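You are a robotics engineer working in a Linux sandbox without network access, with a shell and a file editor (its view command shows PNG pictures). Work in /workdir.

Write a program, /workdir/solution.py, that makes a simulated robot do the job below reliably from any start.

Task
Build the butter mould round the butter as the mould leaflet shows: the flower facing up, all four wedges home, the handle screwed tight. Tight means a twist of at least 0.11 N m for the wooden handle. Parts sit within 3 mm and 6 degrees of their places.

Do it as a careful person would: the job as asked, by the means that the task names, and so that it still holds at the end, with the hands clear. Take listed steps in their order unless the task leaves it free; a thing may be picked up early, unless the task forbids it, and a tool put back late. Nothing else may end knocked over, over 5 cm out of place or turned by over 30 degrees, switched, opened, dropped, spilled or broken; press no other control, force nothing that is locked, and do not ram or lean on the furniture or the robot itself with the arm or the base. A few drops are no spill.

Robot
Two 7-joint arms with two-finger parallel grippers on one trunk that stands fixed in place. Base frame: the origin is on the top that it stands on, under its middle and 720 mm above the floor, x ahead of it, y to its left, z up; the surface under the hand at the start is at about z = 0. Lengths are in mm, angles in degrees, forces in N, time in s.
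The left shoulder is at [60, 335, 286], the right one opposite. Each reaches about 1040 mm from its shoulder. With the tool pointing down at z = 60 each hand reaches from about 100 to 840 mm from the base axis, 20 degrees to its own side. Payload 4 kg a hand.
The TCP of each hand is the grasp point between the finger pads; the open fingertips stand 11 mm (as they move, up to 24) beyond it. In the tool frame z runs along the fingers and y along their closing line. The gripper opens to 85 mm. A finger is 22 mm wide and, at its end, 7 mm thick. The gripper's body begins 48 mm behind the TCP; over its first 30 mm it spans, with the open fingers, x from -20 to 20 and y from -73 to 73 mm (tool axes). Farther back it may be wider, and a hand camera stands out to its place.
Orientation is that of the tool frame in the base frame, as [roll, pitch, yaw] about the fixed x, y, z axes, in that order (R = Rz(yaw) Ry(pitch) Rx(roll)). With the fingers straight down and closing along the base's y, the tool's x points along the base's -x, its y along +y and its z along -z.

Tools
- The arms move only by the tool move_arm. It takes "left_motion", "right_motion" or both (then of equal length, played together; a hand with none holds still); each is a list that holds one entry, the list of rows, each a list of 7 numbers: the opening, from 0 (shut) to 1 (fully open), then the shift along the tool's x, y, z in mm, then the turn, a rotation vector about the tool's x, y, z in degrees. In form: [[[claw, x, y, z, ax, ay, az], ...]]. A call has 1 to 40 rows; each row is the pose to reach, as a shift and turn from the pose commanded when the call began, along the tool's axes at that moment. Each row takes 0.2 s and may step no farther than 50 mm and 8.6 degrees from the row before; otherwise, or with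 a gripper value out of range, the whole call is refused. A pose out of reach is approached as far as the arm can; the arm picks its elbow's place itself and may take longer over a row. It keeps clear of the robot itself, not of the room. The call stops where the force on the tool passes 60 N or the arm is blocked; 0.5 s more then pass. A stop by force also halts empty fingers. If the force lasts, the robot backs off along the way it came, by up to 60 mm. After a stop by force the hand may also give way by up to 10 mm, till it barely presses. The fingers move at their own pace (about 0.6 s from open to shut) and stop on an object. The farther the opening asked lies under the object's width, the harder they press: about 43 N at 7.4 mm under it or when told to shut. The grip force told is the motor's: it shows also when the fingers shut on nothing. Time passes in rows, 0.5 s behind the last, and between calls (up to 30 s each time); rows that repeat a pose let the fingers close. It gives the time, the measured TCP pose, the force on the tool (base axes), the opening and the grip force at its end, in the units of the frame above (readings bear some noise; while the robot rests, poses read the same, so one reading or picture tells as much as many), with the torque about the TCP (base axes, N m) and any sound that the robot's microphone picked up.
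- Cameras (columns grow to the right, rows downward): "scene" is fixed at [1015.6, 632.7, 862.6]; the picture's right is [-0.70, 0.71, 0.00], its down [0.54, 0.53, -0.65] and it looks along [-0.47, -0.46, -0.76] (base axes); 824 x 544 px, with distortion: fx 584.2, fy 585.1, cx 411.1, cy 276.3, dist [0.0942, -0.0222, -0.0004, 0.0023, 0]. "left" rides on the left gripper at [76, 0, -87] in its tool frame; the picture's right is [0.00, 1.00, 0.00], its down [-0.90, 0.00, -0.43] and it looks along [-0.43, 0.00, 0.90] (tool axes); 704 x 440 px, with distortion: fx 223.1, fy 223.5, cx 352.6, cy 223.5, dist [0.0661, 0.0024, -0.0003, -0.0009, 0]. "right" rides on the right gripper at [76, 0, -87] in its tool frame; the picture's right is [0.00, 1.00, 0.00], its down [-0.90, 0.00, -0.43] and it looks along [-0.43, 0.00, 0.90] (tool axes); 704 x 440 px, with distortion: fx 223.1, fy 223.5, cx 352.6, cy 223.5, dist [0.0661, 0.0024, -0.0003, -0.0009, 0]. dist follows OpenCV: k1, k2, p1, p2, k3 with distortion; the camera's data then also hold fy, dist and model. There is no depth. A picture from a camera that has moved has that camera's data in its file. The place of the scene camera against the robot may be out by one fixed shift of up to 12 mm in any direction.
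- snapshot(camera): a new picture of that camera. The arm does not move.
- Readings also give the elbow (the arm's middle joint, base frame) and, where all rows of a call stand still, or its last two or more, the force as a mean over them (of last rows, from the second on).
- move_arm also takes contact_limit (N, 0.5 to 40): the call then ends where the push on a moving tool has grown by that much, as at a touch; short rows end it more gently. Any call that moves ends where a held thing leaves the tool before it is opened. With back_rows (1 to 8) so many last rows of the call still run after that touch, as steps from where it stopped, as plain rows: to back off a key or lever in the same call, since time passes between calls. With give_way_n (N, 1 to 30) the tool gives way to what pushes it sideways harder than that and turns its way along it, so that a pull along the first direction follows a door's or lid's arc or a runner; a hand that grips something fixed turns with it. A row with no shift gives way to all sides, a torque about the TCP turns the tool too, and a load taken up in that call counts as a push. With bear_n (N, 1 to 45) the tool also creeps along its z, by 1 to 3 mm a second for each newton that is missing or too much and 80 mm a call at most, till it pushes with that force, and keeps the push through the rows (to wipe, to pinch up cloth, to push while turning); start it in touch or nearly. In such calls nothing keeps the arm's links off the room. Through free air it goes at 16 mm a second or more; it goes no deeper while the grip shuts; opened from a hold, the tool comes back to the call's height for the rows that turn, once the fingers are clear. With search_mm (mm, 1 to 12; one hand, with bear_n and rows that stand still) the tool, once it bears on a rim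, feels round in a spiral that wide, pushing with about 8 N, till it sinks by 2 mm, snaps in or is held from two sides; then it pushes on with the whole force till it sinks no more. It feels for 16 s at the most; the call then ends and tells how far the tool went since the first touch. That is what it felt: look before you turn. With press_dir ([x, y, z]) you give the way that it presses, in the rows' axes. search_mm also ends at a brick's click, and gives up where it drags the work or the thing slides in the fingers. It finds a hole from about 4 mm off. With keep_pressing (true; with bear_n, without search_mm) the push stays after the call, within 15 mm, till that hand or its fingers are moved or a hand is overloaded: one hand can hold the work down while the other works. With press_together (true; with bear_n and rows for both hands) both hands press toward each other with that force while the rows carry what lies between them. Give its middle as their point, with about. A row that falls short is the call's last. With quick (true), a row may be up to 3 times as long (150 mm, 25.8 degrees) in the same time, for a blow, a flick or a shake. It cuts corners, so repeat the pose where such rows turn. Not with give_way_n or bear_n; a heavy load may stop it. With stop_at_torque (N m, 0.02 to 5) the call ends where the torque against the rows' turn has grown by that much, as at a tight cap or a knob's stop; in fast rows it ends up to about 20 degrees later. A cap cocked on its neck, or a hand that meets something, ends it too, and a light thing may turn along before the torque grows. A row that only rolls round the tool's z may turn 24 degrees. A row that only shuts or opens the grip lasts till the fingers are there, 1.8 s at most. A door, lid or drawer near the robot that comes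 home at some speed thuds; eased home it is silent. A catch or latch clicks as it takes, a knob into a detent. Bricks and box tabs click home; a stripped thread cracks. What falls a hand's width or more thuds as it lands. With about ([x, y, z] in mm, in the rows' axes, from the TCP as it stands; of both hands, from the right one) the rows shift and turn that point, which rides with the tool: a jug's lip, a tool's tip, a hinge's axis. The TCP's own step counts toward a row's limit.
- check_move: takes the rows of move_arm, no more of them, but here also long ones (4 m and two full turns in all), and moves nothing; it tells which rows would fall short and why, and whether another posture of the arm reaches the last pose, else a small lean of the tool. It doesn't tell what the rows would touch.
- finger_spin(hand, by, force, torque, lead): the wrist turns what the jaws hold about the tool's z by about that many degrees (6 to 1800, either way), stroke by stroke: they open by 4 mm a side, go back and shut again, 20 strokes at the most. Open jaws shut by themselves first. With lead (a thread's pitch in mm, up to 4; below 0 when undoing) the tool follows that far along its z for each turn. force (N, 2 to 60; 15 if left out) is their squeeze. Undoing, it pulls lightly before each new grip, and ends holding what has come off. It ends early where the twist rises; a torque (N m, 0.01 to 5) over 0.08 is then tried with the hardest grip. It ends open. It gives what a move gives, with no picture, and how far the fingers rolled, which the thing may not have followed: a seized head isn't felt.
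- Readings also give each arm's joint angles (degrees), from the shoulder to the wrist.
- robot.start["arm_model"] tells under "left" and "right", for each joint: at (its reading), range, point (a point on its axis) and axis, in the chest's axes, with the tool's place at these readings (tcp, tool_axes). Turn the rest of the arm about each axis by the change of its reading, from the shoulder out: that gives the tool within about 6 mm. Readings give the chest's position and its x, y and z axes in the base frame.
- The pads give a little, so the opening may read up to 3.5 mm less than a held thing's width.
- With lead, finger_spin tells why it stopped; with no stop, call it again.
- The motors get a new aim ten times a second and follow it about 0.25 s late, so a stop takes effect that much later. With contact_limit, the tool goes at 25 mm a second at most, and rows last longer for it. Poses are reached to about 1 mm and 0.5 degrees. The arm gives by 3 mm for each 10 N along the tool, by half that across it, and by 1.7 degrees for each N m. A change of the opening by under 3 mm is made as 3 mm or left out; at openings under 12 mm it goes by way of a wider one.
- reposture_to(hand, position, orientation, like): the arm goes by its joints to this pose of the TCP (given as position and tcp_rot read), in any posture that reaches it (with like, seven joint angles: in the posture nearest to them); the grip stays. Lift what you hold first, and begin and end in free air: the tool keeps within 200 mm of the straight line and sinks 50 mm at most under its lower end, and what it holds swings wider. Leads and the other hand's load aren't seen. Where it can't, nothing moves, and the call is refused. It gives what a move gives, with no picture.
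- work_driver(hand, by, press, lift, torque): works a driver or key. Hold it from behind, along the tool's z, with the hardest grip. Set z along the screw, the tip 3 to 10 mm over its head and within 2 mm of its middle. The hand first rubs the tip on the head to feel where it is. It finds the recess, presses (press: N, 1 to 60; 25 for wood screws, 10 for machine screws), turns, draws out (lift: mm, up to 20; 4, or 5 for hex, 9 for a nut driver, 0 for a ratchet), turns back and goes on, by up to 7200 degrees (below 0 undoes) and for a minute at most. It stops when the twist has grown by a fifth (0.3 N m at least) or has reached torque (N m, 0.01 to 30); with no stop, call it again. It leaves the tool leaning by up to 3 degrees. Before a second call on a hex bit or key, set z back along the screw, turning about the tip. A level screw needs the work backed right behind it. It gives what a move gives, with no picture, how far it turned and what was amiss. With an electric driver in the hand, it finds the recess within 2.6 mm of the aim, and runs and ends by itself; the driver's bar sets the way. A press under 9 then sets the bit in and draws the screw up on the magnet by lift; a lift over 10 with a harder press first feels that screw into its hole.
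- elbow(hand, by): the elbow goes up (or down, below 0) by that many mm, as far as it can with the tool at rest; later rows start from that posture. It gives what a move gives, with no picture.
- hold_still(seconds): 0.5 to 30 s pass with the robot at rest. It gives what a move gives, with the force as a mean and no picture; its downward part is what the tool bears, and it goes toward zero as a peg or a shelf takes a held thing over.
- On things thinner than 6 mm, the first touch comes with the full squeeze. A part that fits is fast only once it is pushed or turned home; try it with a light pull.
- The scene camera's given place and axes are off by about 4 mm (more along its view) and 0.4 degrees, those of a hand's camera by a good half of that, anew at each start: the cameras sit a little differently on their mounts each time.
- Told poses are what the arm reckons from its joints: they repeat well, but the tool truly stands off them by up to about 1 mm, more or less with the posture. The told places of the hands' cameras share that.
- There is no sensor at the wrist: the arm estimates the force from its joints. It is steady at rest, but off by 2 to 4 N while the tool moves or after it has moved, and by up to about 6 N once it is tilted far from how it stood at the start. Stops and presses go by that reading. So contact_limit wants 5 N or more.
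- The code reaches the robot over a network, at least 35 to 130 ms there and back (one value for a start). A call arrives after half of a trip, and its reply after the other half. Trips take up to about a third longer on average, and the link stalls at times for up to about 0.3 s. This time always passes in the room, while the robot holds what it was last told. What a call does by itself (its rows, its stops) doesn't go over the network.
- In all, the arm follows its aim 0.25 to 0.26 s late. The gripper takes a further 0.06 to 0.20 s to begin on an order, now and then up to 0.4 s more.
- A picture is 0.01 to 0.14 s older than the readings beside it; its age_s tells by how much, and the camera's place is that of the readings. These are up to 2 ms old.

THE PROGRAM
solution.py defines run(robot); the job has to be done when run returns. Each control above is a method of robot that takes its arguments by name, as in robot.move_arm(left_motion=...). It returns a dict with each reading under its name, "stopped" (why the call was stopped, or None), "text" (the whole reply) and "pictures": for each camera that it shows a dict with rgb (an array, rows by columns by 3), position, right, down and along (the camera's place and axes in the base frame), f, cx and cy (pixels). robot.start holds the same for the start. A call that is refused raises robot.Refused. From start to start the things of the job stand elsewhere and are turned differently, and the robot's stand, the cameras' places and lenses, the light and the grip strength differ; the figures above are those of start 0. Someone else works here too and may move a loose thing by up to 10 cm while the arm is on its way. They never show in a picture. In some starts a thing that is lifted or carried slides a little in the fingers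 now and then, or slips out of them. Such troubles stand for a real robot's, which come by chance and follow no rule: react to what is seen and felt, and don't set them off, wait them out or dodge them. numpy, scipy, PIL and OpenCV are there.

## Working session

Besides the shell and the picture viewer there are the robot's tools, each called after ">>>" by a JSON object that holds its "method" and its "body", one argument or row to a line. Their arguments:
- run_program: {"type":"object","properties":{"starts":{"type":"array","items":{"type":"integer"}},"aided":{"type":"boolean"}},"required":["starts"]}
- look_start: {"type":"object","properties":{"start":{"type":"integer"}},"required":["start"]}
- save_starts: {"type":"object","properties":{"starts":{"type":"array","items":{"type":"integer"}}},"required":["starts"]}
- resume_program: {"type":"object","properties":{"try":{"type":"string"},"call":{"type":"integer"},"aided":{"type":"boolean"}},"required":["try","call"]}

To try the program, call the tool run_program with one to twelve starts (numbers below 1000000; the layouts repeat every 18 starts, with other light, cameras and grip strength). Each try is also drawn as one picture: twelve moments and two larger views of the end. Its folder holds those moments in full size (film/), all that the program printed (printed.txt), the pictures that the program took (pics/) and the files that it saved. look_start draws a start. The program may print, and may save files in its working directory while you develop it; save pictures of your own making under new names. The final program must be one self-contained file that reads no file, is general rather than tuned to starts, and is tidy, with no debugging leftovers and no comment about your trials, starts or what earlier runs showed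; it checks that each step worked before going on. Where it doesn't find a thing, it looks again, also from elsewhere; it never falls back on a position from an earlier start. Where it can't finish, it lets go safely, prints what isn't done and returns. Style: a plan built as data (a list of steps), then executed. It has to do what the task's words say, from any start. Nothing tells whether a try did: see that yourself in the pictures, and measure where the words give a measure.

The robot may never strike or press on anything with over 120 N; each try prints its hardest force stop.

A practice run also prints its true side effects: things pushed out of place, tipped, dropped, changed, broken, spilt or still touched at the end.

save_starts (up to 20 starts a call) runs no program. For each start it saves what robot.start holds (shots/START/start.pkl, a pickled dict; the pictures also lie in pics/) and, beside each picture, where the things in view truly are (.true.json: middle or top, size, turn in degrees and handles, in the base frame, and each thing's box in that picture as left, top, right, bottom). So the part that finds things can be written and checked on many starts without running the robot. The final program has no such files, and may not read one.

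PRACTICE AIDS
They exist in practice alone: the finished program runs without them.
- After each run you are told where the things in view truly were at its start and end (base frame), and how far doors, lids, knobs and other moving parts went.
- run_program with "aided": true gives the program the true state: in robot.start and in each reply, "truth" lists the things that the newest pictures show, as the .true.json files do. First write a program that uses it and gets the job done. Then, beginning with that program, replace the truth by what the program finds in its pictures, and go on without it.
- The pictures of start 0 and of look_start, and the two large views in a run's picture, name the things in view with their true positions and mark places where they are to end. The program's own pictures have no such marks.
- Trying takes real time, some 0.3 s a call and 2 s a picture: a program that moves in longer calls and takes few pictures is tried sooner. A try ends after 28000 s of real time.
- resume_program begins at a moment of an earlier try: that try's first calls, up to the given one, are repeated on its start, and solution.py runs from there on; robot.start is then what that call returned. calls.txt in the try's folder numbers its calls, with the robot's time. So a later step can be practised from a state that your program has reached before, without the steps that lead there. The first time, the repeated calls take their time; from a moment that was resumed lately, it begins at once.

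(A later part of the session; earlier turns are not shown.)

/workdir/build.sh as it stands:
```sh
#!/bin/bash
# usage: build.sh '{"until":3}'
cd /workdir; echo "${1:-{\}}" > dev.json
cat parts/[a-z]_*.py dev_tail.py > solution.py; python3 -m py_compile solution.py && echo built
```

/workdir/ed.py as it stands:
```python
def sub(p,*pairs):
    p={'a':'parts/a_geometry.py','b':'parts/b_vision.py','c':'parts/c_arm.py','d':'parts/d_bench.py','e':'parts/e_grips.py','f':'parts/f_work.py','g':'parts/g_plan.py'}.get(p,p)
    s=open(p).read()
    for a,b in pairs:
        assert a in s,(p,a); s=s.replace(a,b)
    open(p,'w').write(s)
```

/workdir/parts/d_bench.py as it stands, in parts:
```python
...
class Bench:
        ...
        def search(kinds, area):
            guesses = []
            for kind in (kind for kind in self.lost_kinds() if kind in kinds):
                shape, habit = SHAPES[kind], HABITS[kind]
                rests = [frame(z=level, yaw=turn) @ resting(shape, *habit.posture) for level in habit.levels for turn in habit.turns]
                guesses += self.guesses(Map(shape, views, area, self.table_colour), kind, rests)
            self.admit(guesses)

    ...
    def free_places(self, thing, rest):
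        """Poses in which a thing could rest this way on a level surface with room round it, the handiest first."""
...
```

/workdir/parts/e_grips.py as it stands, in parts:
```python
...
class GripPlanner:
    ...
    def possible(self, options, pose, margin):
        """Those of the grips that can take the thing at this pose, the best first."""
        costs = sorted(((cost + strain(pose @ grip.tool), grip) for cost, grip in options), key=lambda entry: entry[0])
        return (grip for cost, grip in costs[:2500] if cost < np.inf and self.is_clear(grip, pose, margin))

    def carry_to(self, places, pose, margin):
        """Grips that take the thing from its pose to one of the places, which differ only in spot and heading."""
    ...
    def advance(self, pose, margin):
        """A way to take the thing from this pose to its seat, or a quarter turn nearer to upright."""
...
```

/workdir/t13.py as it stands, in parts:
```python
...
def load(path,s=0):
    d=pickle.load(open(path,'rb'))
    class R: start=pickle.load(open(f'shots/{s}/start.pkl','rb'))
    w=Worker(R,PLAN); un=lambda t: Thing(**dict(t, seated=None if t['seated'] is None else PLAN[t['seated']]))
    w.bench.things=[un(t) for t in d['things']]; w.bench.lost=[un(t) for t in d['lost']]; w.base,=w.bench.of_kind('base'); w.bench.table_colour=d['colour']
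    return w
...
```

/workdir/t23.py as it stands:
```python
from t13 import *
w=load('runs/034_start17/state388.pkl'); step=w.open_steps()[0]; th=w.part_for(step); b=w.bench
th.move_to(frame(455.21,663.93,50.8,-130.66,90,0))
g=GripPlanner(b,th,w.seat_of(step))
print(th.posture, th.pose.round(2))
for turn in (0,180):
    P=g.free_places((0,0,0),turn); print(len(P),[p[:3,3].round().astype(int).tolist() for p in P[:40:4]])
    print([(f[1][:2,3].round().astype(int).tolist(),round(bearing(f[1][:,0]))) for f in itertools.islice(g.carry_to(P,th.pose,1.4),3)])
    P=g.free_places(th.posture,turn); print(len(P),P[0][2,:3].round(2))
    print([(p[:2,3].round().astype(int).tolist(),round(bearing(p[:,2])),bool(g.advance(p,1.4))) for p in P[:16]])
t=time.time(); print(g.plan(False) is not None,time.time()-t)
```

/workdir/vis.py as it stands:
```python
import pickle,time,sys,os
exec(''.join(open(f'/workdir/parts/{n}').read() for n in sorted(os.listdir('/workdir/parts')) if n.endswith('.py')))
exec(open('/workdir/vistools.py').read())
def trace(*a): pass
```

```bash
cd /workdir; cat > /tmp/e2.py <<'E'
from ed import sub
sub('e',("self.possible(options, pose, margin), 60):","self.possible(options, pose, margin), 55 + 4000 // (len(places) + 1) // 2):"))
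sub('e',("55 + 4000 // (len(places) + 1) // 2","60 if len(places) > 5 else 600"))
sub('e',("""        for posture, turn in itertools.product(turns, (0, 180)):
            if turns[posture] < turns[now]:
                for found in itertools.islice(self.carry_to(self.free_places(posture, turn), pose, margin), 6):
                    if self.advance(found[1], 1.4):
                        return found
""","""        fallback = None
        for posture, turn in itertools.product(turns, (0, 180)):
            if turns[posture] < turns[now]:
                for found in itertools.islice(self.carry_to(self.free_places(posture, turn), pose, margin), 4):
                    if self.advance(found[1], 1.4):
                        return found
                    fallback = fallback or found
        return fallback
"""),("or a quarter turn nearer to upright.","or a quarter turn nearer to upright, best to where it can go on."))
E
python3 /tmp/e2.py; (timeout 560 python3 t23.py | tail -2 | cut -c1-300 > /tmp/a17.txt;  timeout 500 python3 t12.py 7 0 2 3 4 6 10 11 >> /tmp/a17.txt 2>&1 ) & timeout 570 python3 t12.py 4 1 2 10 11 > /tmp/a4.txt 2>&1; wait; cat /tmp/a17.txt /tmp/a4.txt | sed 's/m=1.4 //g; s/lean //g; s/\. / /g' | cut -c1-240
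```

```text
 [(0, -90, 90) o=74 2>2 to [445 676  51.]]
True 8.406534433364868
end [660 635   8.] [(90, 0, 0) o=76 2>2 to [535 699   8.] 22s] [(90, 0, 0) o=76 34>56 to [485 670   0.] 2s] [(0, 0, 0) o=42 0>0 to [500 259  24.] 0s]
end [660 110  35.] [(180, 0, 0) o=36 0>0 to [520 670  71.] 100s] [(180, 0, 0) o=76 52>38 to [575 641   8.] 10s] [(90, 0, 0) o=76 2>2 to [535 699   8.] 21s] [(90, 0, 0) o=76 34>56 to [485 670   0.] 2s] [(0, 0, 0) o=42 0>0 to [500 259  24.] 0
plate [485 670  51.] [(0, -90, 90) o=36 2>2 to [480 676  51.] 8s] [(0, -90, 90) o=74 50>40 to [415 -30  10.] 2s] [(0, 0, 0) o=76 0>0 to [501 199  30.] 0s]
plate [415 460  37.] [(90, 0, 90) o=36 36>54 to [491 675  51.] 5s] [(0, -90, 90) o=36 2>2 to [480 676  51.] 8s] [(0, -90, 90) o=74 50>40 to [415 -30  10.] 2s] [(0, 0, 0) o=76 0>0 to [501 199  30.] 0s]
plate [590 670   8.] [(180, 0, 90) o=74 0>0 to [415 -30  26.] 14s] [(180, 0, 90) o=74 36>54 to [519 398  61.] 4s] [(0, -90, 90) o=74 34>56 to [415 -30  10.] 2s] [(0, 0, 0) o=76 0>0 to [501 199  30.] 0s]
butter [450   5  60.] [(0, -90, 90) o=72 50>40 to [485 425  10.] 2s] [(0, 0, 0) o=74 0>0 to [501 199  46.] 0s]
butter [660  75  26.] [(90, 0, 90) o=58 36>54 to [466 421  60.] 8s] [(0, -90, 90) o=72 34>56 to [415 -30  10.] 2s] [(0, 0, 0) o=74 0>0 to [501 199  46.] 0s]
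side [415 -65  98.] [(0, -90, 90) o=36 54>36 to [485 390  10.] 2s] [(0, 0, 0) o=42 0>0 to [465 199  30.] 0s]
side [450 -65  18.] [(90, 0, 90) o=85 52>38 to [457 393  98.] 4s] [(0, -90, 90) o=36 54>36 to [485 390  10.] 2s] [(0, 0, 0) o=42 0>0 to [465 199  30.] 0s]
wedge [450 425  15.] [(0, -90, 90) o=35 34>56 to [599 397  12.] 1s] [(0, 0, 0) o=32 0>0 to [551 260  45.] 0s]
wedge [660 390   8.] [(90, 0, 0) o=29 2>2 to [527 391  18.] 26s] [(90, 0, 0) o=29 34>56 to [599 397  12.] 1s] [(0, 0, 0) o=32 0>0 to [551 260  45.] 0s]
wedge [ 660 -100   35.] [(180, 0, 0) o=29 8>8 to [485 460  80.] 86s] [(180, 0, 0) o=35 52>38 to [448 472  15.] 30s] [(0, -90, 90) o=35 2>2 to [492 391  15.] 19s] [(0, -90, 90) o=35 54>36 to [599 397  12.] 2s] [(0, 0, 0) o=32 0>0 to [551 260
lid [380 -65  61.] [(0, -90, 90) o=35 2>2 to [476 549  61.] 8s] [(0, -90, 90) o=74 50>40 to [485 390  10.] 1s] [(0, 0, 0) o=50 0>0 to [501 199  84.] 0s]
lid [ 380 -100   37.] [(90, 0, 0) o=46 50>40 to [450 495  10.] 1s] [(0, 0, 0) o=50 0>0 to [501 199  84.] 0s]
lid [485 -65  26.] FAIL 133
lid [450 670  20.] [(180, 31, 90) o=74 21>38 to [476 549  61.] 4s] [(0, -90, 90) o=74 50>40 to [485 390  10.] 2s] [(0, 0, 0) o=50 0>0 to [501 199  84.] 0s]
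handle [450 390  27.] [(0, 86, 90) o=56 38>48 to [485 530  10.] 1s] [(0, 0, 0) o=60 0>0 to [501 199 114.] 0s]
end [660 670   8.] [(90, 0, 0) o=76 2>2 to [427 697   8.] 14s] [(90, 0, 0) o=76 38>52 to [450 670   0.] 3s] [(0, 0, 0) o=42 0>0 to [500 140  24.] 0s]
end [520 670  35.] [(180, 0, 0) o=76 56>34 to [473 643   8.] 13s] [(90, 0, 0) o=76 2>2 to [427 697   8.] 16s] [(90, 0, 0) o=76 38>52 to [450 670   0.] 3s] [(0, 0, 0) o=42 0>0 to [500 140  24.] 0s]
plate [415 670  51.] [(0, -90, 90) o=74 38>52 to [415 670   0.] 2s] [(0, 0, 0) o=76 0>0 to [500 200  30.] 0s]
plate [590 670  27.] [(90, 0, 90) o=36 40>50 to [422 534  61.] 5s] [(0, -90, 90) o=36 2>2 to [445 676  51.] 8s] [(0, -90, 90) o=74 50>40 to [380 670   0.] 2s] [(0, 0, 0) o=76 0>0 to [500 200  30.] 0s]
plate [625 670   8.] [(180, 0, 90) o=74 0>0 to [590 670  16.] 14s] [(180, 0, 90) o=74 36>54 to [490 664  51.] 6s] [(0, -90, 90) o=36 2>2 to [408 526  61.] 7s] [(0, -90, 90) o=74 38>52 to [415 670   0.] 2s] [(0, 0, 0) o=76 0>0 to [500 200  3
lid [590 670  51.] [(0, -90, 90) o=74 2>2 to [466 521  61.] 8s] [(0, -90, 90) o=74 34>56 to [485 495  10.] 1s] [(0, 0, 0) o=50 0>0 to [500 200  84.] 0s]
lid [590 -65  37.] [(90, 0, 0) o=35 4>4 to [477 515  37.] 12s] [(90, 0, 0) o=46 50>40 to [450 495  10.] 2s] [(0, 0, 0) o=50 0>0 to [500 200  84.] 0s]
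lid [485 -65  26.] [(130, 0, 0) o=35 40>4 to [477 515  37.] 6s] [(90, 0, 0) o=46 50>40 to [450 495  10.] 2s] [(0, 0, 0) o=50 0>0 to [500 200  84.] 0s]
lid [415 635  20.] [(180, 31, 90) o=74 29>30 to [469 540  61.] 6s] [(0, -90, 90) o=74 2>2 to [494 511  61.] 7s] [(0, -90, 90) o=74 38>52 to [485 495  10.] 1s] [(0, 0, 0) o=50 0>0 to [500 200  84.] 0s]
handle [660 250  17.] [(0, 86, 90) o=72 4>4 to [496 506  26.] 6s] [(0, 86, 90) o=56 38>48 to [485 530  10.] 1s] [(0, 0, 0) o=60 0>0 to [500 200 114.] 0s]
```

```bash
cd /workdir; ls runs | tail -22 | tr '\n' ' '; grep -H "=== step 10" runs/02[89]*/log.txt runs/03*/log.txt | cut -c1-90
```

```text
020_start6 021_start10 021_start11 021_start12 021_start9 022_start11 023_start11 024_start11 025_start11 026_start11 027_start11 028_start11 029_start11 030_start11 030_start13 030_start14 030_start15 031_start13 032_start13 033_start16 033_start17 034_start17 runs/030_start11/log.txt:=== step 10 lid (resume at call 247) cpu 67
runs/030_start14/log.txt:=== step 10 lid (resume at call 274) cpu 76
runs/030_start14/log.txt:=== step 10 lid (resume at call 296) cpu 91
runs/030_start14/log.txt:=== step 10 lid (resume at call 318) cpu 102
runs/030_start14/log.txt:=== step 10 lid (resume at call 340) cpu 117
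runs/030_start15/log.txt:=== step 10 lid (resume at call 252) cpu 66
runs/031_start13/log.txt:=== step 10 lid (resume at call 888) cpu 2640
runs/032_start13/log.txt:=== step 10 lid (resume at call 346) cpu 234grep: runs/02[89]*/log.txt: No such file or directory
```

```bash
cd /workdir; ./build.sh '{"patience":5,"draws":3,"resume":"/workdir/runs/030_start15/state252.pkl","drops":[10,11],"seed":1}'
```

```text
built
```

>>> {"method": "resume_program", "body": {
  "try": "030_start15",
  "call": 252,
  "aided": true
}}

```text
start 15: the program ran to its end; ended at 892 s after 196 calls; force stops 0; side effects: none; picture: runs/035_start15/film.png
truly, at the start (base frame, mm): mould end middle [471.0, -70.0, 46.0], turned 173.0 degrees; mould side middle [591.0, -83.0, 43.0], turned 83.0 degrees; mould end middle [412.0, -63.0, 46.0], turned 173.0 degrees; mould side middle [531.0, -77.0, 43.0], turned 83.0 degrees; locking wedge middle [614.0, 379.0, 47.0], turned 88.0 degrees; locking wedge middle [616.0, 425.0, 47.0], turned 88.0 degrees; locking wedge middle [617.0, 471.0, 47.0], turned 88.0 degrees; locking wedge middle [618.0, 517.0, 47.0], turned 88.0 degrees; flower plate middle [517.0, 366.0, 18.0], turned 178.0 degrees; cold butter block middle [519.0, 451.0, 29.0], turned 178.0 degrees; mould lid middle [522.0, 535.0, 32.0], turned 178.0 degrees; wooden handle middle [427.0, 394.0, 27.0], turned 3.0 degrees; butter board middle [511.0, 451.0, 21.0], turned 88.0 degrees; mould wall board middle [506.0, -74.0, 5.0], turned 83.0 degrees; mould base middle [500.0, 200.0, 15.0], turned 90.0 degrees; mould leaflet middle [243.0, 216.0, 133.0], turned 86.0 degrees
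truly, at the end (base frame, mm): mould end middle [501.0, 260.0, 60.0], turned -90.0 degrees; mould side middle [464.0, 201.0, 63.0], turned 90.0 degrees; mould end middle [500.0, 140.0, 60.0], turned -91.0 degrees; mould side middle [537.0, 200.0, 63.0], turned 89.0 degrees; locking wedge middle [552.0, 260.0, 80.0], turned 89.0 degrees; locking wedge middle [551.0, 139.0, 80.0], turned 89.0 degrees; locking wedge middle [450.0, 261.0, 80.0], turned 90.0 degrees; locking wedge middle [449.0, 140.0, 80.0], turned 89.0 degrees; mould lid middle [500.0, 200.0, 105.0], turned 89.0 degrees; wooden handle middle [500.0, 200.0, 140.0], turned -69.0 degrees; butter board middle [511.0, 451.0, 21.0], turned 88.0 degrees; mould base middle [500.0, 200.0, 15.0], turned 90.0 degrees; mould leaflet middle [242.0, 216.0, 133.0], turned 87.0 degrees
Setback: the lid has slipped.
Setback: the handle has slipped.
The mould is built.
cpu 49 calls 448
```

```bash
cd /workdir; ./build.sh '{"patience":9,"draws":5}'
```

```text
built
```

>>> {"method": "run_program", "body": {
  "starts": [19,34,35,49]
}}

```text
start 19: the program ran to its end; ended at 361 s after 280 calls; force stops 0; side effects: none; picture: runs/036_start19/film.png
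truly, at the start (base frame, mm): mould end middle [484.0, -59.0, 46.0], turned -175.0 degrees; mould side middle [604.0, -50.0, 43.0], turned 95.0 degrees; mould end middle [424.0, -64.0, 46.0], turned -175.0 degrees; mould side middle [544.0, -54.0, 43.0], turned 95.0 degrees; locking wedge middle [615.0, 396.0, 47.0], turned 90.0 degrees; locking wedge middle [615.0, 442.0, 47.0], turned 90.0 degrees; locking wedge middle [615.0, 488.0, 47.0], turned 90.0 degrees; locking wedge middle [615.0, 534.0, 47.0], turned 90.0 degrees; flower plate middle [650.0, 277.0, 8.0], turned 70.0 degrees; cold butter block middle [518.0, 465.0, 29.0], turned 180.0 degrees; mould lid middle [518.0, 550.0, 32.0], turned 180.0 degrees; wooden handle middle [473.0, 610.0, 17.0], turned -104.0 degrees; mould leaflet middle [245.0, 237.0, 133.0], turned 92.0 degrees; butter board middle [510.0, 465.0, 21.0], turned 90.0 degrees; mould base middle [500.0, 200.0, 15.0], turned 90.0 degrees; mould wall board middle [519.0, -56.0, 5.0], turned 95.0 degrees
truly, at the end (base frame, mm): mould end middle [484.0, -59.0, 46.0], turned -175.0 degrees; mould side middle [604.0, -50.0, 43.0], turned 95.0 degrees; mould end middle [424.0, -64.0, 46.0], turned -175.0 degrees; mould side middle [544.0, -54.0, 43.0], turned 95.0 degrees; locking wedge middle [615.0, 396.0, 47.0], turned 90.0 degrees; locking wedge middle [615.0, 442.0, 47.0], turned 90.0 degrees; locking wedge middle [615.0, 488.0, 47.0], turned 90.0 degrees; locking wedge middle [615.0, 534.0, 47.0], turned 90.0 degrees; flower plate middle [650.0, 277.0, 8.0], turned 70.0 degrees; cold butter block middle [518.0, 465.0, 29.0], turned 180.0 degrees; mould lid middle [518.0, 550.0, 32.0], turned 180.0 degrees; wooden handle middle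 [473.0, 610.0, 17.0], turned -104.0 degrees; mould wall board middle [519.0, -56.0, 5.0], turned 95.0 degrees; mould base middle [500.0, 200.0, 15.0], turned 90.0 degrees; mould leaflet middle [245.0, 237.0, 133.0], turned 92.0 degrees
Setback: the fingers did not get to the end.
Setback: a call was refused: row 1 steps farther than a row can; nothing moved.
Setback: the fingers did not get to the end.
Setback: a call was refused: row 1 steps farther than a row can; nothing moved.
Setback: the fingers did not get to the end.
Setback: the fingers did not get to the end.
Setback: a call was refused: row 1 steps farther than a row can; nothing moved.
Setback: the fingers did not get to the end.
Setback: the fingers did not get to the end.
Setback: a call was refused: row 1 steps farther than a row can; nothing moved.
cpu 129 calls 280

start 34: the program ran to its end; ended at 725 s after 354 calls; force stops 0; side effects: none; picture: runs/036_start34/film.png
truly, at the start (base frame, mm): mould end middle [470.0, -62.0, 46.0], turned 177.0 degrees; mould side middle [590.0, -68.0, 43.0], turned 87.0 degrees; mould end middle [410.0, -59.0, 46.0], turned 177.0 degrees; mould side middle [530.0, -65.0, 43.0], turned 87.0 degrees; locking wedge middle [612.0, 403.0, 47.0], turned 90.0 degrees; locking wedge middle [611.0, 449.0, 47.0], turned 90.0 degrees; locking wedge middle [611.0, 495.0, 47.0], turned 90.0 degrees; locking wedge middle [611.0, 541.0, 47.0], turned 90.0 degrees; flower plate middle [683.0, 289.0, 8.0], turned -68.0 degrees; cold butter block middle [514.0, 471.0, 29.0], turned -180.0 degrees; mould lid middle [514.0, 556.0, 32.0], turned -180.0 degrees; wooden handle middle [615.0, 633.0, 17.0], turned 21.0 degrees; butter board middle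 [506.0, 471.0, 21.0], turned 90.0 degrees; mould wall board middle [505.0, -64.0, 5.0], turned 87.0 degrees; mould leaflet middle [254.0, 214.0, 133.0], turned 90.0 degrees; mould base middle [500.0, 200.0, 15.0], turned 90.0 degrees
truly, at the end (base frame, mm): mould end middle [501.0, 260.0, 60.0], turned -91.0 degrees; mould side middle [536.0, 199.0, 63.0], turned 89.0 degrees; mould end middle [500.0, 140.0, 60.0], turned -91.0 degrees; mould side middle [464.0, 201.0, 63.0], turned 89.0 degrees; locking wedge middle [552.0, 259.0, 80.0], turned 89.0 degrees; locking wedge middle [550.0, 139.0, 80.0], turned 89.0 degrees; locking wedge middle [450.0, 260.0, 80.0], turned 89.0 degrees; locking wedge middle [449.0, 140.0, 80.0], turned 89.0 degrees; cold butter block middle [500.0, 199.0, 65.0], turned 91.0 degrees; mould lid middle [500.0, 200.0, 105.0], turned 89.0 degrees; wooden handle middle [500.0, 200.0, 140.0], turned -111.0 degrees; butter board middle [506.0, 471.0, 21.0], turned 90.0 degrees; mould base middle [500.0, 200.0, 15.0], turned 90.0 degrees; mould leaflet middle [254.0, 214.0, 133.0], turned 90.0 degrees
The mould is built.
cpu 79 calls 354

start 35: the program ran to its end; ended at 945 s after 393 calls; force stops 0; side effects: none; picture: runs/036_start35/film.png
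truly, at the start (base frame, mm): mould end middle [490.0, -68.0, 46.0], turned 173.0 degrees; mould side middle [609.0, -83.0, 43.0], turned 83.0 degrees; mould end middle [430.0, -61.0, 46.0], turned 173.0 degrees; mould side middle [549.0, -76.0, 43.0], turned 83.0 degrees; locking wedge middle [620.0, 381.0, 47.0], turned 91.0 degrees; locking wedge middle [619.0, 427.0, 47.0], turned 91.0 degrees; locking wedge middle [618.0, 473.0, 47.0], turned 91.0 degrees; locking wedge middle [617.0, 519.0, 47.0], turned 91.0 degrees; flower plate middle [523.0, 363.0, 18.0], turned -179.0 degrees; cold butter block middle [521.0, 448.0, 29.0], turned -179.0 degrees; mould lid middle [520.0, 533.0, 32.0], turned -179.0 degrees; wooden handle middle [404.0, 385.0, 27.0], turned 59.0 degrees; butter board middle [513.0, 448.0, 21.0], turned 91.0 degrees; mould wall board middle [524.0, -73.0, 5.0], turned 83.0 degrees; mould base middle [500.0, 200.0, 15.0], turned 90.0 degrees; mould leaflet middle [250.0, 224.0, 133.0], turned 89.0 degrees
truly, at the end (base frame, mm): mould end middle [501.0, 140.0, 60.0], turned -90.0 degrees; mould side middle [609.0, -83.0, 43.0], turned 83.0 degrees; mould end middle [500.0, 259.0, 60.0], turned -90.0 degrees; mould side middle [549.0, -76.0, 43.0], turned 83.0 degrees; locking wedge middle [620.0, 381.0, 47.0], turned 91.0 degrees; locking wedge middle [619.0, 427.0, 47.0], turned 91.0 degrees; locking wedge middle [618.0, 473.0, 47.0], turned 91.0 degrees; locking wedge middle [617.0, 519.0, 47.0], turned 91.0 degrees; flower plate middle [523.0, 363.0, 18.0], turned -179.0 degrees; cold butter block middle [521.0, 448.0, 29.0], turned -179.0 degrees; mould lid middle [520.0, 533.0, 32.0], turned -179.0 degrees; wooden handle middle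 [404.0, 385.0, 27.0], turned 59.0 degrees; butter board middle [513.0, 448.0, 21.0], turned 91.0 degrees; mould base middle [500.0, 200.0, 15.0], turned 90.0 degrees; mould leaflet middle [250.0, 224.0, 133.0], turned 89.0 degrees; mould wall board middle [524.0, -73.0, 5.0], turned 83.0 degrees
Setback: the end has slipped.
Setback: the fingers missed the lid.
Setback: the fingers missed the lid.
Setback: the fingers missed the lid.
Setback: the fingers missed the lid.
Setback: the fingers missed the lid.
Setback: the fingers missed the lid.
Setback: the fingers missed the lid.
Setback: the fingers missed the lid.
Setback: the fingers missed the lid.
cpu 363 calls 393

start 49: the program ran to its end; ended at 667 s after 342 calls; force stops 0; side effects: none; picture: runs/036_start49/film.png
truly, at the start (base frame, mm): mould end middle [474.0, -59.0, 46.0], turned -180.0 degrees; mould side middle [594.0, -58.0, 43.0], turned 90.0 degrees; mould end middle [414.0, -60.0, 46.0], turned -180.0 degrees; mould side middle [534.0, -59.0, 43.0], turned 90.0 degrees; locking wedge middle [615.0, 396.0, 47.0], turned 90.0 degrees; locking wedge middle [615.0, 442.0, 47.0], turned 90.0 degrees; locking wedge middle [615.0, 488.0, 47.0], turned 90.0 degrees; locking wedge middle [615.0, 534.0, 47.0], turned 90.0 degrees; flower plate middle [518.0, 380.0, 18.0], turned 180.0 degrees; cold butter block middle [518.0, 465.0, 29.0], turned 180.0 degrees; mould lid middle [518.0, 550.0, 32.0], turned 180.0 degrees; wooden handle middle [349.0, 436.0, 17.0], turned 92.0 degrees; mould leaflet middle [253.0, 215.0, 133.0], turned 87.0 degrees; mould wall board middle [509.0, -59.0, 5.0], turned 90.0 degrees; butter board middle [510.0, 465.0, 21.0], turned 90.0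 degrees; mould base middle [500.0, 200.0, 15.0], turned 90.0 degrees
truly, at the end (base frame, mm): mould end middle [500.0, 259.0, 60.0], turned -90.0 degrees; mould side middle [536.0, 198.0, 63.0], turned 90.0 degrees; mould end middle [500.0, 139.0, 60.0], turned -90.0 degrees; mould side middle [464.0, 199.0, 63.0], turned 90.0 degrees; locking wedge middle [551.0, 259.0, 80.0], turned 90.0 degrees; locking wedge middle [550.0, 139.0, 80.0], turned 90.0 degrees; locking wedge middle [449.0, 260.0, 80.0], turned 90.0 degrees; locking wedge middle [449.0, 140.0, 80.0], turned 89.0 degrees; flower plate middle [500.0, 200.0, 38.0], turned 90.0 degrees; cold butter block middle [500.0, 198.0, 65.0], turned 91.0 degrees; mould lid middle [500.0, 199.0, 105.0], turned 90.0 degrees; wooden handle middle [500.0, 199.0, 140.0], turned -11.0 degrees; butter board middle [510.0, 465.0, 21.0], turned 90.0 degrees; mould base middle [500.0, 200.0, 15.0], turned 90.0 degrees; mould leaflet middle [253.0, 212.0, 133.0], turned 86.0 degrees
The mould is built.
cpu 80 calls 342
```

```bash
cd /workdir; python3 ev.py 036_start19 036_start35 | cut -c1-900; sed -n 1,75p runs/036_start19/log.txt | grep -v "look$" | cut -c1-250 | tail -42
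```

```text
##### 036_start19

[0 left end @1] g !fingers did not get to end@44 !a call was refused: row 1 steps farther than a row can; nothing moved@50 @66 g !fingers did not get to end@75 <end 484 -59 11 0 0 -85 eNone q.77> @100 DRAG !a call was refused: row 1 steps farther than a row can; nothing moved@104 @120 g !fingers did not get to end@129 <end 484 -59 11 0 0 -85 eNone q.81> @154 g !fingers did not get to end@163 <end 484 -59 11 0 0 -85 eNone q.81> @188 DRAG !a call was refused: row 1 steps farther than a row can; nothing moved@192 @208 g !fingers did not get to end@217 <end 484 -60 11 0 0 -85 eNone q.82> @242 g !fingers did not get to end@251 <end 484 -59 11 0 0 -86 eNone q.81> @276 DRAG !a call was refused: row 1 steps farther than a row can; nothing moved@280 
##### 036_start35

[0 left end @1] g !end has slipped@36 <end 436 -35 11 0 0 -89 eNone q.83> @55 g 
[1 right end @74] g 
[2 flower plate @92] g !fingers missed lid@100 LOST  ['lid'] <lid 523 364 10 0 0 1 eNone q.59> @126 g !fingers missed lid@134 <lid 523 364 10 0 0 1 eNone q.65> @152 DRAG <lid 523 364 11 0 0 1 eNone q.65> g !fingers missed lid@179 <lid 523 364 11 0 0 1 eNone q.65> @197 g !fingers missed lid@205 <lid 523 364 11 0 0 1 eNone q.66> @224 DRAG <lid 523 364 11 0 0 1 eNone q.65> g !fingers missed lid@250 <lid 523 364 11 0 0 1 eNone q.64> @269 g !fingers missed lid@277 <lid 523 364 11 0 0 1 eNone q.64> @295 DRAG <lid 523 364 11 0 0 1 eNone q.66> g !fingers missed lid@322 <lid 523 364 11 0 0 1 eNone q.66> @340 g !fingers missed lid@348 <lid 523 364 11 0 0 1 eNone q.66> @367 DRAG <lid 523 364 11 0 0 1 eNone q.63> g !fingers missed lid@393 
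#28 t=44.4 elbo 0 {'hand': 'left' 'by': 24.03293768351398} p=[503.5 202.1 134.6] r=[-180.0 0.2 90.0] F=[0.5 -0.8 0.1] w=85.1 g=0.1 j7=-120.3,-107,sag=7,j=[175 -34 152 99 19 52] 
#30 t=48.2 move 15  p=[502.6 201.8 134.4] r=[-179.9 0.0 -0.1] F=[1.1 -1.4 0.3] w=85.1 g=0.1 j7=-53.9,-17,sag=61,j=[157 -46 118 100 45 63] 
#31 t=49.9 elbo 0 {'hand': 'left' 'by': 59.42690716790787} p=[502.8 201.9 134.8] r=[-179.9 -0.1 0.0] F=[0.4 -0.2 -0.8] w=85.1 g=0.0 j7=-36.3,-17,sag=15,j=[170 -36 144 99 26 53] 
#33 t=53.6 move 15  p=[502.3 202.4 135.0] r=[180.0 0.0 -89.8] F=[1.2 -0.6 -0.8] w=85.1 g=0.1 j7=32.8,73,sag=77,j=[155 -49 114 100 49 66] 
#34 t=55.5 elbo 0 {'hand': 'left' 'by': 74.97916954649918} p=[502.6 202.4 135.2] r=[180.0 0.0 -89.8] F=[1.1 0.4 -0.7] w=85.1 g=0.1 j7=54.7,73,sag=13,j=[170 -35 145 99 24 53] 
  calibrated: q=0.82 l=78 n=965 [499.51 199.47   0.    -0.02   0.01   0.01] [-1.22  2.19 -1.61 -0.4  -0.12 -0.03] 
  found: plate[649.59 275.93   0.42   0.08   0.07  69.99] q=0.88 l=86 n=826 [649.59 275.93   0.42   0.08   0.07  69.99] 
  found: side[603.52 -50.67   9.6    0.01  -0.05 -85.48] q=0.88 l=80 n=627 [603.52 -50.67   9.6    0.01  -0.05 -85.48] 
  found: side[543.36 -55.54   9.66  -0.08  -0.03 -85.5 ] q=0.88 l=87 n=430 [543.36 -55.54   9.66  -0.08  -0.03 -85.5 ] 
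  found: end[423.25 -64.62  10.48  -0.11  -0.06 -85.54] q=0.78 l=73 n=569 [423.25 -64.62  10.48  -0.11  -0.06 -85.54] 
  found: lid[517.6  549.56  10.81   0.    -0.02   0.16] q=0.77 l=70 n=392 [517.6  549.56  10.81   0.    -0.02   0.16] 
  found: end[483.41 -60.22  10.22  -0.06  -0.13 -85.44] q=0.74 l=75 n=444 [483.41 -60.22  10.22  -0.06  -0.13 -85.44] 
  found: butter[517.82 464.55  10.13  -0.     0.03  -0.07] q=0.87 l=80 n=281 [517.82 464.55  10.13  -0.     0.03  -0.07] 
  found: leaflet[240.58 235.17   0.    -0.    -0.     1.45] q=0.79 l=81 n=116 [240.58 235.17   0.    -0.    -0.     1.45] 
  found: handle[446.5  610.07  16.28   0.    87.    -1.72] q=0.72 l=72 n=180 [446.5  610.07  16.28  11.65  86.94   9.95] 
  found: wedge[614.12 487.38  12.46  -0.     0.01   2.75] q=0.62 l=57 n=144 [614.12 487.38  12.46  -0.     0.01   2.75] 
  found: wedge[614.72 533.9   11.95  -0.     0.     8.76] q=0.59 l=64 n=145 [614.72 533.9   11.95  -0.     0.     8.76] 
  found: wedge[614.92 395.49  11.77  -0.    -0.01  -1.24] q=0.59 l=0 n=132 [614.92 395.49  11.77  -0.    -0.01  -1.24] 
  found: wedge[614.38 441.41  12.05  -0.     0.   -10.01] q=0.66 l=0 n=91 [614.38 441.41  12.05  -0.     0.   -10.01] 
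  found: board[518.13 -56.32  -0.    -0.     0.   -85.41] q=0.72 l=73 n=226 [518.13 -56.32  -0.    -0.     0.   -85.41] 
  found: rack[510.04 465.14  -0.     0.    -0.    -0.1 ] q=0.70 l=77 n=421 [510.04 465.14  -0.     0.    -0.    -0.1 ] 
  grip: end[483.41 -60.22  10.22  -0.06  -0.13 -85.44] 1.40 [483.46 -60.08  73.68 179.94  -0.13 -85.44] 42 [499.5  259.48  23.98  -0.02   0.01   0.01] [499.51 259.5   87.44 179.98   0.01   0.01] 
#36 t=87.8 move 8  p=[456.9 33.6 148.3] r=[179.9 -0.2 -86.0] F=[1.7 -2.5 1.0] w=42.3 g=0.0 j7=0.2,49,sag=162,j=[175 -65 93 92 65 86]  left hand out of reach, approached as far as the arm can: row 6 (row 6: joint 1 at its end (1 is at the shoulder); s
#37 t=88.8 elbo 0 {'hand': 'left' 'by': 160.2850586369255} p=[456.9 33.5 148.4] r=[179.9 -0.2 -86.0] F=[2.8 -2.3 0.0] w=42.3 g=0.2 j7=0.7,49,sag=156,j=[175 -64 94 92 64 85]  left hand out of reach, approached as far as the arm can: row 1
#39 t=89.7 move 5  p=[458.3 33.3 148.1] r=[179.9 -0.2 -86.0] F=[2.2 -1.8 -0.3] w=42.3 g=0.0 j7=0.9,49,sag=156,j=[176 -64 94 92 64 85]  left hand out of reach, approached as far as the arm can: row 1 (row 1: joint 1 at its end (1 is at the shoulder); 
#40 t=90.6 elbo 0 {'hand': 'left' 'by': 153.81313444187197} p=[458.3 33.3 148.1] r=[179.9 -0.2 -86.0] F=[2.2 -1.7 -0.3] w=42.3 g=0.0 j7=0.9,49,sag=156,j=[176 -64 94 92 64 85]  left hand out of reach, approached as far as the arm can: row 1
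  inspect: end[483.41 -60.22  10.22  -0.06  -0.13 -85.44] q=0.81 l=81 n=174 [483.63 -59.84  10.64   0.01  -0.15 -85.47]  fit#1
#42 t=91.6 move 7  p=[459.8 32.5 148.5] r=[-179.9 -0.7 -85.5] F=[1.4 -2.1 0.1] w=42.3 g=0.0 j7=0.5,48,sag=156,j=[175 -64 94 92 64 85]  left hand out of reach, approached as far as the arm can: row 1 (row 1: joint 1 at its end (1 is at the shoulder); 
#43 t=92.5 move 27 {'contact_limit': 8} p=[460.2 31.6 147.3] r=[-179.9 -0.7 -85.5] F=[0.6 -1.9 0.4] w=42.3 g=0.1 j7=1.1,48,sag=150,j=[175 -63 96 92 63 84]  left hand out of reach, approached as far as the arm can: row 2 (row 2: joint 1 at its end (1 
#44 t=93.3 move 1  p=[460.1 31.6 147.1] r=[-179.9 -0.7 -85.5] F=[0.6 -2.3 0.4] w=42.3 g=0.0 j7=1.1,48,sag=149,j=[175 -63 96 92 63 84] 
  SETBACK the fingers did not get to the end (resume at call 44) cpu 44
#45 t=94.2 move 2  p=[460.1 31.6 147.1] r=[-179.9 -0.7 -85.5] F=[0.6 -2.1 0.7] w=42.3 g=0.0 j7=1.1,48,sag=149,j=[175 -63 96 92 63 84] 
#46 t=95.0 move 1  p=[460.1 31.6 147.1] r=[-179.9 -0.7 -85.5] F=[0.7 -2.2 0.5] w=42.3 g=0.0 j7=1.1,48,sag=149,j=[175 -63 96 92 63 84] 
#47 t=96.5 move 5  p=[460.6 32.1 187.2] r=[-179.9 -0.7 -85.5] F=[0.0 -2.0 -1.4] w=42.3 g=0.1 j7=3.3,48,sag=142,j=[175 -60 93 88 60 87] 
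#48 t=98.5 move 24  p=[469.5 31.7 184.2] r=[179.9 -0.8 -59.7] F=[0.9 -2.8 0.6] w=85.1 g=0.1 j7=-21.6,23,sag=143,j=[175 -61 93 87 61 88]  left hand out of reach, approached as far as the arm can: row 5 (row 5: joint 1 at its end (1 is at the shoulder)
#50 t=99.3 move 1  p=[469.4 31.6 184.2] r=[179.9 -0.8 -59.8] F=[0.9 -2.8 0.5] w=85.1 g=0.0 j7=-21.6,23,sag=143,j=[175 -61 93 87 61 88] 
  SETBACK a call was refused: row 1 steps farther than a row can; nothing moved (resume at call 50) cpu 45
#51 t=100.2 move 2  p=[469.4 31.6 184.2] r=[179.9 -0.8 -59.8] F=[0.9 -2.7 0.4] w=85.1 g=0.2 j7=-21.5,23,sag=143,j=[175 -61 93 87 61 88] 
#52 t=101.0 move 1  p=[469.4 31.6 184.2] r=[179.9 -0.8 -59.8] F=[0.9 -2.7 0.6] w=85.1 g=0.1 j7=-21.5,23,sag=143,j=[175 -61 93 87 61 88] 
#53 t=102.5 move 5  p=[469.1 32.6 224.8] r=[179.9 -0.9 -59.8] F=[1.3 -1.9 -2.0] w=85.1 g=0.1 j7=-18.7,23,sag=128,j=[176 -57 93 84 57 90] 
#54 t=107.7 move 23  p=[473.4 73.6 170.2] r=[-179.9 0.0 89.9] F=[1.8 -0.2 -1.3] w=85.1 g=0.1 j7=-153.3,-122,sag=51,j=[175 -44 121 92 40 68] 
#55 t=108.5 elbo 0 {'hand': 'left' 'by': 48.93786751724349} p=[473.3 73.5 170.1] r=[-179.9 0.0 89.8] F=[1.6 -0.3 -1.5] w=85.1 g=0.1 j7=-153.3,-122,sag=51,j=[175 -44 121 92 40 68]  left hand out of reach, approached as far as the arm can: row 1
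```

```bash
cd /workdir; grep "^#" runs/036_start19/log.txt | grep -v "look$" | head -14 | sed -e 's/ F=\[[^]]*\]//; s/ w=.* j7/ j7/' | cut -c1-200; grep -m1 "^#36 " runs/036_start19/log.txt | cut -c150-700; python3 - <<'E'
import pickle,glob
for s in range(18):
    try: d=pickle.load(open(f'/workdir/shots/{s}/start.pkl','rb'))
    except Exception as e: continue
    print(s,d['left_position'],d['left_joint angles'],d['right_position'])
print([(j['range'],) for j in d['arm_model']['left']['joints']] if 'joints' in d['arm_model']['left'] else d['arm_model']['left'])
E
```

```text
#1 t=3.2 move 13  p=[408.8 358.7 316.4] r=[179.9 0.1 -124.9] j7=97.3,129,sag=44,j=[109 -28 86 100 28 83] 
#2 t=8.6 move 24  p=[464.0 530.9 248.9] r=[179.8 0.4 41.8] j7=-26.9,-16,sag=9,j=[126 -26 144 90 15 70] 
#3 t=10.7 move 8  p=[480.5 580.2 229.6] r=[179.9 0.2 89.9] j7=-70.2,-60,sag=8,j=[127 -30 149 85 16 69] 
#5 t=13.1 move 8  p=[500.2 379.6 230.1] r=[179.9 0.0 89.9] j7=-96.8,-84,sag=9,j=[144 -26 142 94 17 66] 
#7 t=15.4 move 8  p=[509.8 169.6 229.0] r=[179.9 0.0 89.9] j7=-130.1,-110,sag=22,j=[167 -33 131 88 26 71] 
#8 t=16.4 elbo 0 {'hand': 'left' 'by': 19.719983550732195} p=[509.8 169.8 229.2] r=[179.9 0.0 89.9] j7=-126.3,-110,sag=15,j=[170 -31 138 88 22 69] 
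#10 t=18.9 move 8  p=[510.2 48.0 223.3] r=[180.0 -0.1 89.9] j7=-162.6,-122,sag=132,j=[175 -60 92 77 60 95]  left hand out of reach, approached as far as the arm can: row 5 (row 5: joint 1 at its end (
#11 t=19.8 elbo 0 {'hand': 'left' 'by': 129.9301519428342} p=[510.2 48.1 223.6] r=[180.0 -0.1 89.9] j7=-161.9,-122,sag=126,j=[175 -59 94 77 59 94]  left hand out of reach, approached as far as the arm
#13 t=20.7 move 14  p=[510.9 47.1 223.2] r=[-180.0 -0.1 89.4] j7=-161.3,-122,sag=126,j=[176 -59 94 77 59 94]  left hand out of reach, approached as far as the arm can: row 1 (row 1: joint 1 at its end
#14 t=21.5 elbo 0 {'hand': 'left' 'by': 123.51875771443235} p=[510.8 47.2 223.1] r=[-180.0 -0.1 89.4] j7=-161.4,-122,sag=126,j=[176 -59 94 77 59 94]  left hand out of reach, approached as far as the a
#16 t=25.1 move 14  p=[559.7 200.5 219.5] r=[179.6 0.1 -0.3] j7=-60.7,-15,sag=177,j=[156 -66 82 81 66 100] 
#17 t=27.8 elbo 0 {'hand': 'left' 'by': 175.14454845836997} p=[559.8 200.1 219.9] r=[179.7 0.1 -0.2] j7=-29.9,-15,sag=15,j=[170 -36 141 80 23 71] 
#19 t=30.5 move 10  p=[579.6 480.6 220.7] r=[-179.8 -0.3 0.3] j7=-4.0,15,sag=28,j=[137 -42 134 75 30 76] 
#20 t=32.0 elbo 0 {'hand': 'left' 'by': 25.544257979229656} p=[579.8 480.5 221.0] r=[-179.8 -0.1 0.2] j7=6.7,15,sag=7,j=[148 -37 155 74 16 72] 
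f reach, approached as far as the arm can: row 6 (row 6: joint 1 at its end (1 is at the shoulder); short by 26.0 mm and 0.0 degrees)
0 [464.9, 478.3, 275.2] [1.0, 19.4, 29.4, 90.9, -9.8, 72.2, -150.0] [498.5, -334.8, 275.0]
1 [408.4, 415.8, 343.7] [39.0, 9.5, 63.2, 94.2, -8.5, 81.6, -154.9] [498.5, -334.9, 244.5]
2 [414.5, 469.6, 310.4] [25.0, 14.7, 59.9, 95.7, -13.0, 77.0, -143.0] [374.1, -33.2, 301.0]
3 [442.5, 455.5, 327.6] [7.8, 13.7, 33.9, 88.8, -7.7, 79.8, -153.2] [376.2, 4.2, 269.8]
4 [453.4, 433.5, 278.6] [24.3, 19.6, 53.8, 95.5, -16.5, 73.2, -147.4] [499.0, -335.7, 244.4]
5 [517.7, 542.2, 247.7] [0.1, 33.0, 42.9, 79.8, -22.5, 75.8, -136.4] [376.0, 1.0, 291.4]
6 [430.2, 456.3, 308.6] [9.6, 12.9, 36.2, 93.7, -7.8, 76.0, -152.2] [499.0, -335.5, 244.1]
7 [493.1, 511.6, 252.6] [2.0, 27.0, 38.4, 86.5, -17.2, 72.4, -141.4] [498.0, -335.4, 252.7]
8 [416.7, 348.8, 349.5] [58.1, 12.2, 75.8, 93.6, -11.9, 83.5, -161.2] [499.1, -334.5, 244.1]
9 [423.5, 462.5, 331.5] [-2.0, 10.7, 22.4, 90.6, -4.1, 79.5, -155.1] [376.1, -2.1, 274.6]
10 [481.1, 556.7, 262.7] [-7.4, 26.9, 33.0, 83.3, -14.8, 74.2, -138.4] [498.9, -335.6, 244.2]
11 [477.7, 405.6, 271.7] [29.6, 24.2, 58.5, 93.3, -21.4, 74.5, -147.6] [498.9, -335.5, 244.1]
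12 [410.2, 474.4, 271.7] [1.1, 12.3, 29.1, 100.6, -6.4, 68.7, -150.2] [499.3, -335.6, 244.7]
13 [529.3, 445.7, 274.4] [18.9, 32.1, 55.8, 81.3, -26.5, 80.2, -142.8] [375.9, 19.8, 287.9]
14 [529.7, 502.5, 264.0] [4.1, 31.4, 41.3, 78.5, -20.4, 77.7, -142.5] [375.7, -9.1, 289.9]
15 [499.9, 454.2, 265.6] [7.4, 24.1, 34.8, 87.3, -14.1, 73.0, -150.8] [498.8, -335.1, 244.2]
16 [412.2, 409.9, 350.6] [5.2, 6.6, 20.9, 91.8, -2.5, 82.1, -164.2] [376.2, -6.0, 306.2]
17 [532.3, 437.7, 289.4] [17.4, 30.2, 51.1, 79.0, -23.4, 81.6, -146.8] [499.5, -336.1, 244.3]
{'at': [17.39, 30.22, 51.14, 78.96, -23.36, 81.64, -146.77], 'range': [[-175.0, 175.0], [-126.0, 126.0], [-175.0, 175.0], [2.0, 145.0], [-175.0, 175.0], [-117.0, 117.0], [-175.0, 175.0]], 'point': [[60.0, 330.0, -128.3], [61.6, 335.1, 0.0], [164.6, 309.6, 181.8], [268.5, 272.8, 361.1], [444.0, 380.6, 328.5], [531.9, 437.8, 313.2], [532.1, 437.7, 145.7]], 'axis': [[0.0, 0.0, -1.0], [0.2988, 0.9543, 0.0], [0.4804, -0.1504, 0.8641], [-0.4546, 0.7998, 0.392], [0.8282, 0.5415, -0.1445], [-0.5473, 0.8369, -0.0003], [0.0009, 0.0002, -1.0]], 'slides': [False, False, False, False, False, False, False], 'tcp': [532.3, 437.7, 3.7], 'tool_axes': [[-1.0, 0.0008, -0.0009], [0.0008, 1.0, 0.0002], [0.0009, 0.0002, -1.0]]}
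```

```bash
cd /workdir; python3 - <<'E'
import re,glob,numpy as np
for d in sorted(glob.glob('runs/03[0-6]*')):
    J=[];oor=0
    for l in open(d+'/log.txt'):
        m=re.search(r'j7=(\S+?),.*j=\[(.*?)\]',l)
        if m: J.append([*map(float,m[2].split()),float(m[1])]); oor+='out of reach' in l
    J=np.array(J); print(d[5:],J.min(0).astype(int),J.max(0).astype(int),oor)
E
grep -h "p=\[4[78].\.. 4[23].\.. 2[78]" runs/036_start34/log.txt runs/036_start49/log.txt| cut -c1-160 | tail -3
grep -v "^#" runs/036_start35/log.txt | sed -n 2,19p | cut -c1-110;  sed -n '/step 2/,/SETBACK/p' runs/036_start35/log.txt | grep -v "^#"| head -8 | cut -c1-200
```

```text
030_start11 [ -58   18  -45   38  -26   36 -137] [ 52  69  44 116  32 107  65] 0
030_start13 [ -26   18  -29   46  -19   35 -117] [ 51  62  41 116  21  78  80] 0
030_start14 [ -48   18  -39   43  -44   37 -123] [ 45  66  51 116  28  78 100] 0
030_start15 [ -46   18  -42   41  -45   27 -125] [ 42  67  54 121  31  80  65] 0
031_start13 [ -54   18  -46   44  -49   31 -111] [ 42  74  65 126  18  98 141] 0
032_start13 [ -52   24  -42   52  -29   35 -100] [ 38  72  57 114  16  98 120] 0
033_start16 [ -72    7  -61   25  -59   18 -132] [ 77  77  69 131  42 118 149] 4
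033_start17 [ -61   -7  -53   13  -56   13 -158] [ 87  72  40 136  58 106 124] 3
034_start17 [ -60   12  -41   38  -47   40 -132] [ 49  77  63 112  29  87 122] 0
035_start15 [ -50    9  -44   50  -46   24 -135] [ 30  66  39 135  29 104 103] 0
036_start19 [ 109  -66   82   74   13   52 -162] [176 -21 155 101  66 100  97] 136
036_start34 [ -66   10  -57   44  -25   37 -135] [ 45  65  44 116  46  78  80] 0
036_start35 [ -36   18  -37   61  -29   38 -122] [ 58  52  38 110  26  80  89] 0
036_start49 [ -48   13  -33   46  -49   33 -131] [ 50  62  40 126  27  77  65] 0
#354 t=725.4 move 15  p=[480.2 430.5 280.3] r=[179.9 -0.1 0.1] F=[1.2 -0.4 0.2] w=85.1 g=0.0 j7=13.4,13,sag=1,j=[-14 18 -1 89 0 72] 
#342 t=667.4 move 15  p=[480.0 430.8 280.4] r=[179.6 0.0 -0.1] F=[0.0 -0.9 -2.2] w=85.3 g=0.1 j7=13.9,13,sag=1,j=[-15 18 -1 89 0 72] 
  calibrated: q=0.87 l=86 n=965 [500.07 200.47   0.     0.01   0.     0.14] [ 1.94  1.04  0.33  0.13 -0.09 -0.
  found: plate[522.84 363.79  10.59   0.04   0.03   1.18] q=0.87 l=85 n=693 [522.84 363.79  10.59   0.04   0.0
  found: side[609.38 -82.65   9.82  -0.12   0.02  82.81] q=0.80 l=74 n=555 [609.38 -82.65   9.82  -0.12   0.02
  found: end[490.11 -67.88  10.7   -0.02   0.    82.86] q=0.78 l=66 n=508 [490.11 -67.88  10.7   -0.02   0.   
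  found: end[430.36 -60.23  10.42   0.02   0.02  82.82] q=0.81 l=68 n=446 [430.36 -60.23  10.42   0.02   0.02 
  found: side[549.53 -75.93   9.66  -0.05  -0.04  82.82] q=0.73 l=74 n=527 [549.53 -75.93   9.66  -0.05  -0.04
  found: lid[522.85 363.7   11.29   0.02   0.02   1.19] q=0.76 l=71 n=437 [522.85 363.7   11.29   0.02   0.02 
  found: handle[ 417.77  408.15   26.31    0.     86.78 -120.86] q=0.75 l=76 n=226 [ 417.77  408.15   26.31  -
  found: wedge[617.06 520.03  11.95   0.01  -0.01   3.35] q=0.63 l=60 n=190 [617.06 520.03  11.95   0.01  -0.0
  found: wedge[619.52 381.5   12.08   0.01   0.01   1.52] q=0.66 l=0 n=161 [619.52 381.5   12.08   0.01   0.01
  found: leaflet[246.36 223.63   0.    -0.    -0.    -1.13] q=0.76 l=83 n=124 [246.36 223.63   0.    -0.    -0
  found: butter[521.16 448.13   8.59  -0.01   0.01   1.35] q=0.74 l=0 n=203 [521.16 448.13   8.59  -0.01   0.0
  found: wedge[617.5  473.98  12.28  -0.     0.01   2.25] q=0.68 l=50 n=122 [617.5  473.98  12.28  -0.     0.0
  found: wedge[618.59 428.11  12.08  -0.01   0.01  -1.16] q=0.71 l=0 n=66 [618.59 428.11  12.08  -0.01   0.01 
  found: board[524.5  -72.9   -0.    -0.    -0.    82.93] q=0.59 l=63 n=304 [524.5  -72.9   -0.    -0.    -0. 
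  found: rack[513.48 449.58  -0.     0.    -0.     1.07] q=0.71 l=64 n=376 [513.48 449.58  -0.     0.    -0.  
  grip: end[430.36 -60.23  10.42   0.02   0.02  82.82] 1.40 [430.39 -60.22  73.89 179.98  -0.02 -97.18] 42 [ 4
  inspect: end[430.36 -60.23  10.42   0.02   0.02  82.82] q=0.83 l=79 n=262 [430.4  -59.9   10.51   0.03  -0.0
=== step 2 flower plate (resume at call 92) cpu 63
  grip: lid[522.85 363.7   11.29   0.02   0.02   1.19] 1.40 [ 521.28  363.65   52.71 -179.98    4.02    1.19] 46 [450.   670.     0.     0.     0.    40.66] [448.8  668.97  41.41 180.     4.    40.66]
  inspect: lid[522.85 363.7   11.29   0.02   0.02   1.19] q=0.60 l=64 n=216 [522.93 363.92  10.64   0.02  -0.01   1.14]  fit#17
  SETBACK the fingers missed the lid (resume at call 100) cpu 69
=== step 2 flower plate (resume at call 126) cpu 106
  grip: lid[523.02 363.91  10.11  -0.04   0.     1.25] 1.40 [523.02 363.94  51.58 179.96   0.     1.25] 46 [450.   670.     0.     0.     0.    40.66] [450.   670.    41.47 180.    -0.    40.66] 
  inspect: lid[523.02 363.91  10.11  -0.04   0.     1.25] q=0.53 l=51 n=184 [524.45 364.14   9.3   -0.03   0.04   1.24]  fit#20
  SETBACK the fingers missed the lid (resume at call 134) cpu 112
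```

>>> {"method": "save_starts", "body": {
  "starts": [19,100,101,102,103,104,105,106,107,108,109,110,111,112,113,114,115,116,117,127]
}}

```text
shots/19: start.pkl, pics/000_scene.true.json, pics/000_right.true.json, pics/000_left.true.json
shots/100: start.pkl, pics/000_scene.true.json, pics/000_right.true.json, pics/000_left.true.json
shots/101: start.pkl, pics/000_scene.true.json, pics/000_right.true.json, pics/000_left.true.json
shots/102: start.pkl, pics/000_scene.true.json, pics/000_right.true.json, pics/000_left.true.json
shots/103: start.pkl, pics/000_scene.true.json, pics/000_right.true.json, pics/000_left.true.json
shots/104: start.pkl, pics/000_scene.true.json, pics/000_right.true.json, pics/000_left.true.json
shots/105: start.pkl, pics/000_scene.true.json, pics/000_right.true.json, pics/000_left.true.json
shots/106: start.pkl, pics/000_scene.true.json, pics/000_right.true.json, pics/000_left.true.json
shots/107: start.pkl, pics/000_scene.true.json, pics/000_right.true.json, pics/000_left.true.json
shots/108: start.pkl, pics/000_scene.true.json, pics/000_right.true.json, pics/000_left.true.json
shots/109: start.pkl, pics/000_scene.true.json, pics/000_right.true.json, pics/000_left.true.json
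shots/110: start.pkl, pics/000_scene.true.json, pics/000_right.true.json, pics/000_left.true.json
shots/111: start.pkl, pics/000_scene.true.json, pics/000_right.true.json, pics/000_left.true.json
shots/112: start.pkl, pics/000_scene.true.json, pics/000_right.true.json, pics/000_left.true.json
shots/113: start.pkl, pics/000_scene.true.json, pics/000_right.true.json, pics/000_left.true.json
shots/114: start.pkl, pics/000_scene.true.json, pics/000_right.true.json, pics/000_left.true.json
shots/115: start.pkl, pics/000_scene.true.json, pics/000_right.true.json, pics/000_left.true.json
shots/116: start.pkl, pics/000_scene.true.json, pics/000_right.true.json, pics/000_left.true.json
shots/117: start.pkl, pics/000_scene.true.json, pics/000_right.true.json, pics/000_left.true.json
shots/127: start.pkl, pics/000_scene.true.json, pics/000_right.true.json, pics/000_left.true.json
```

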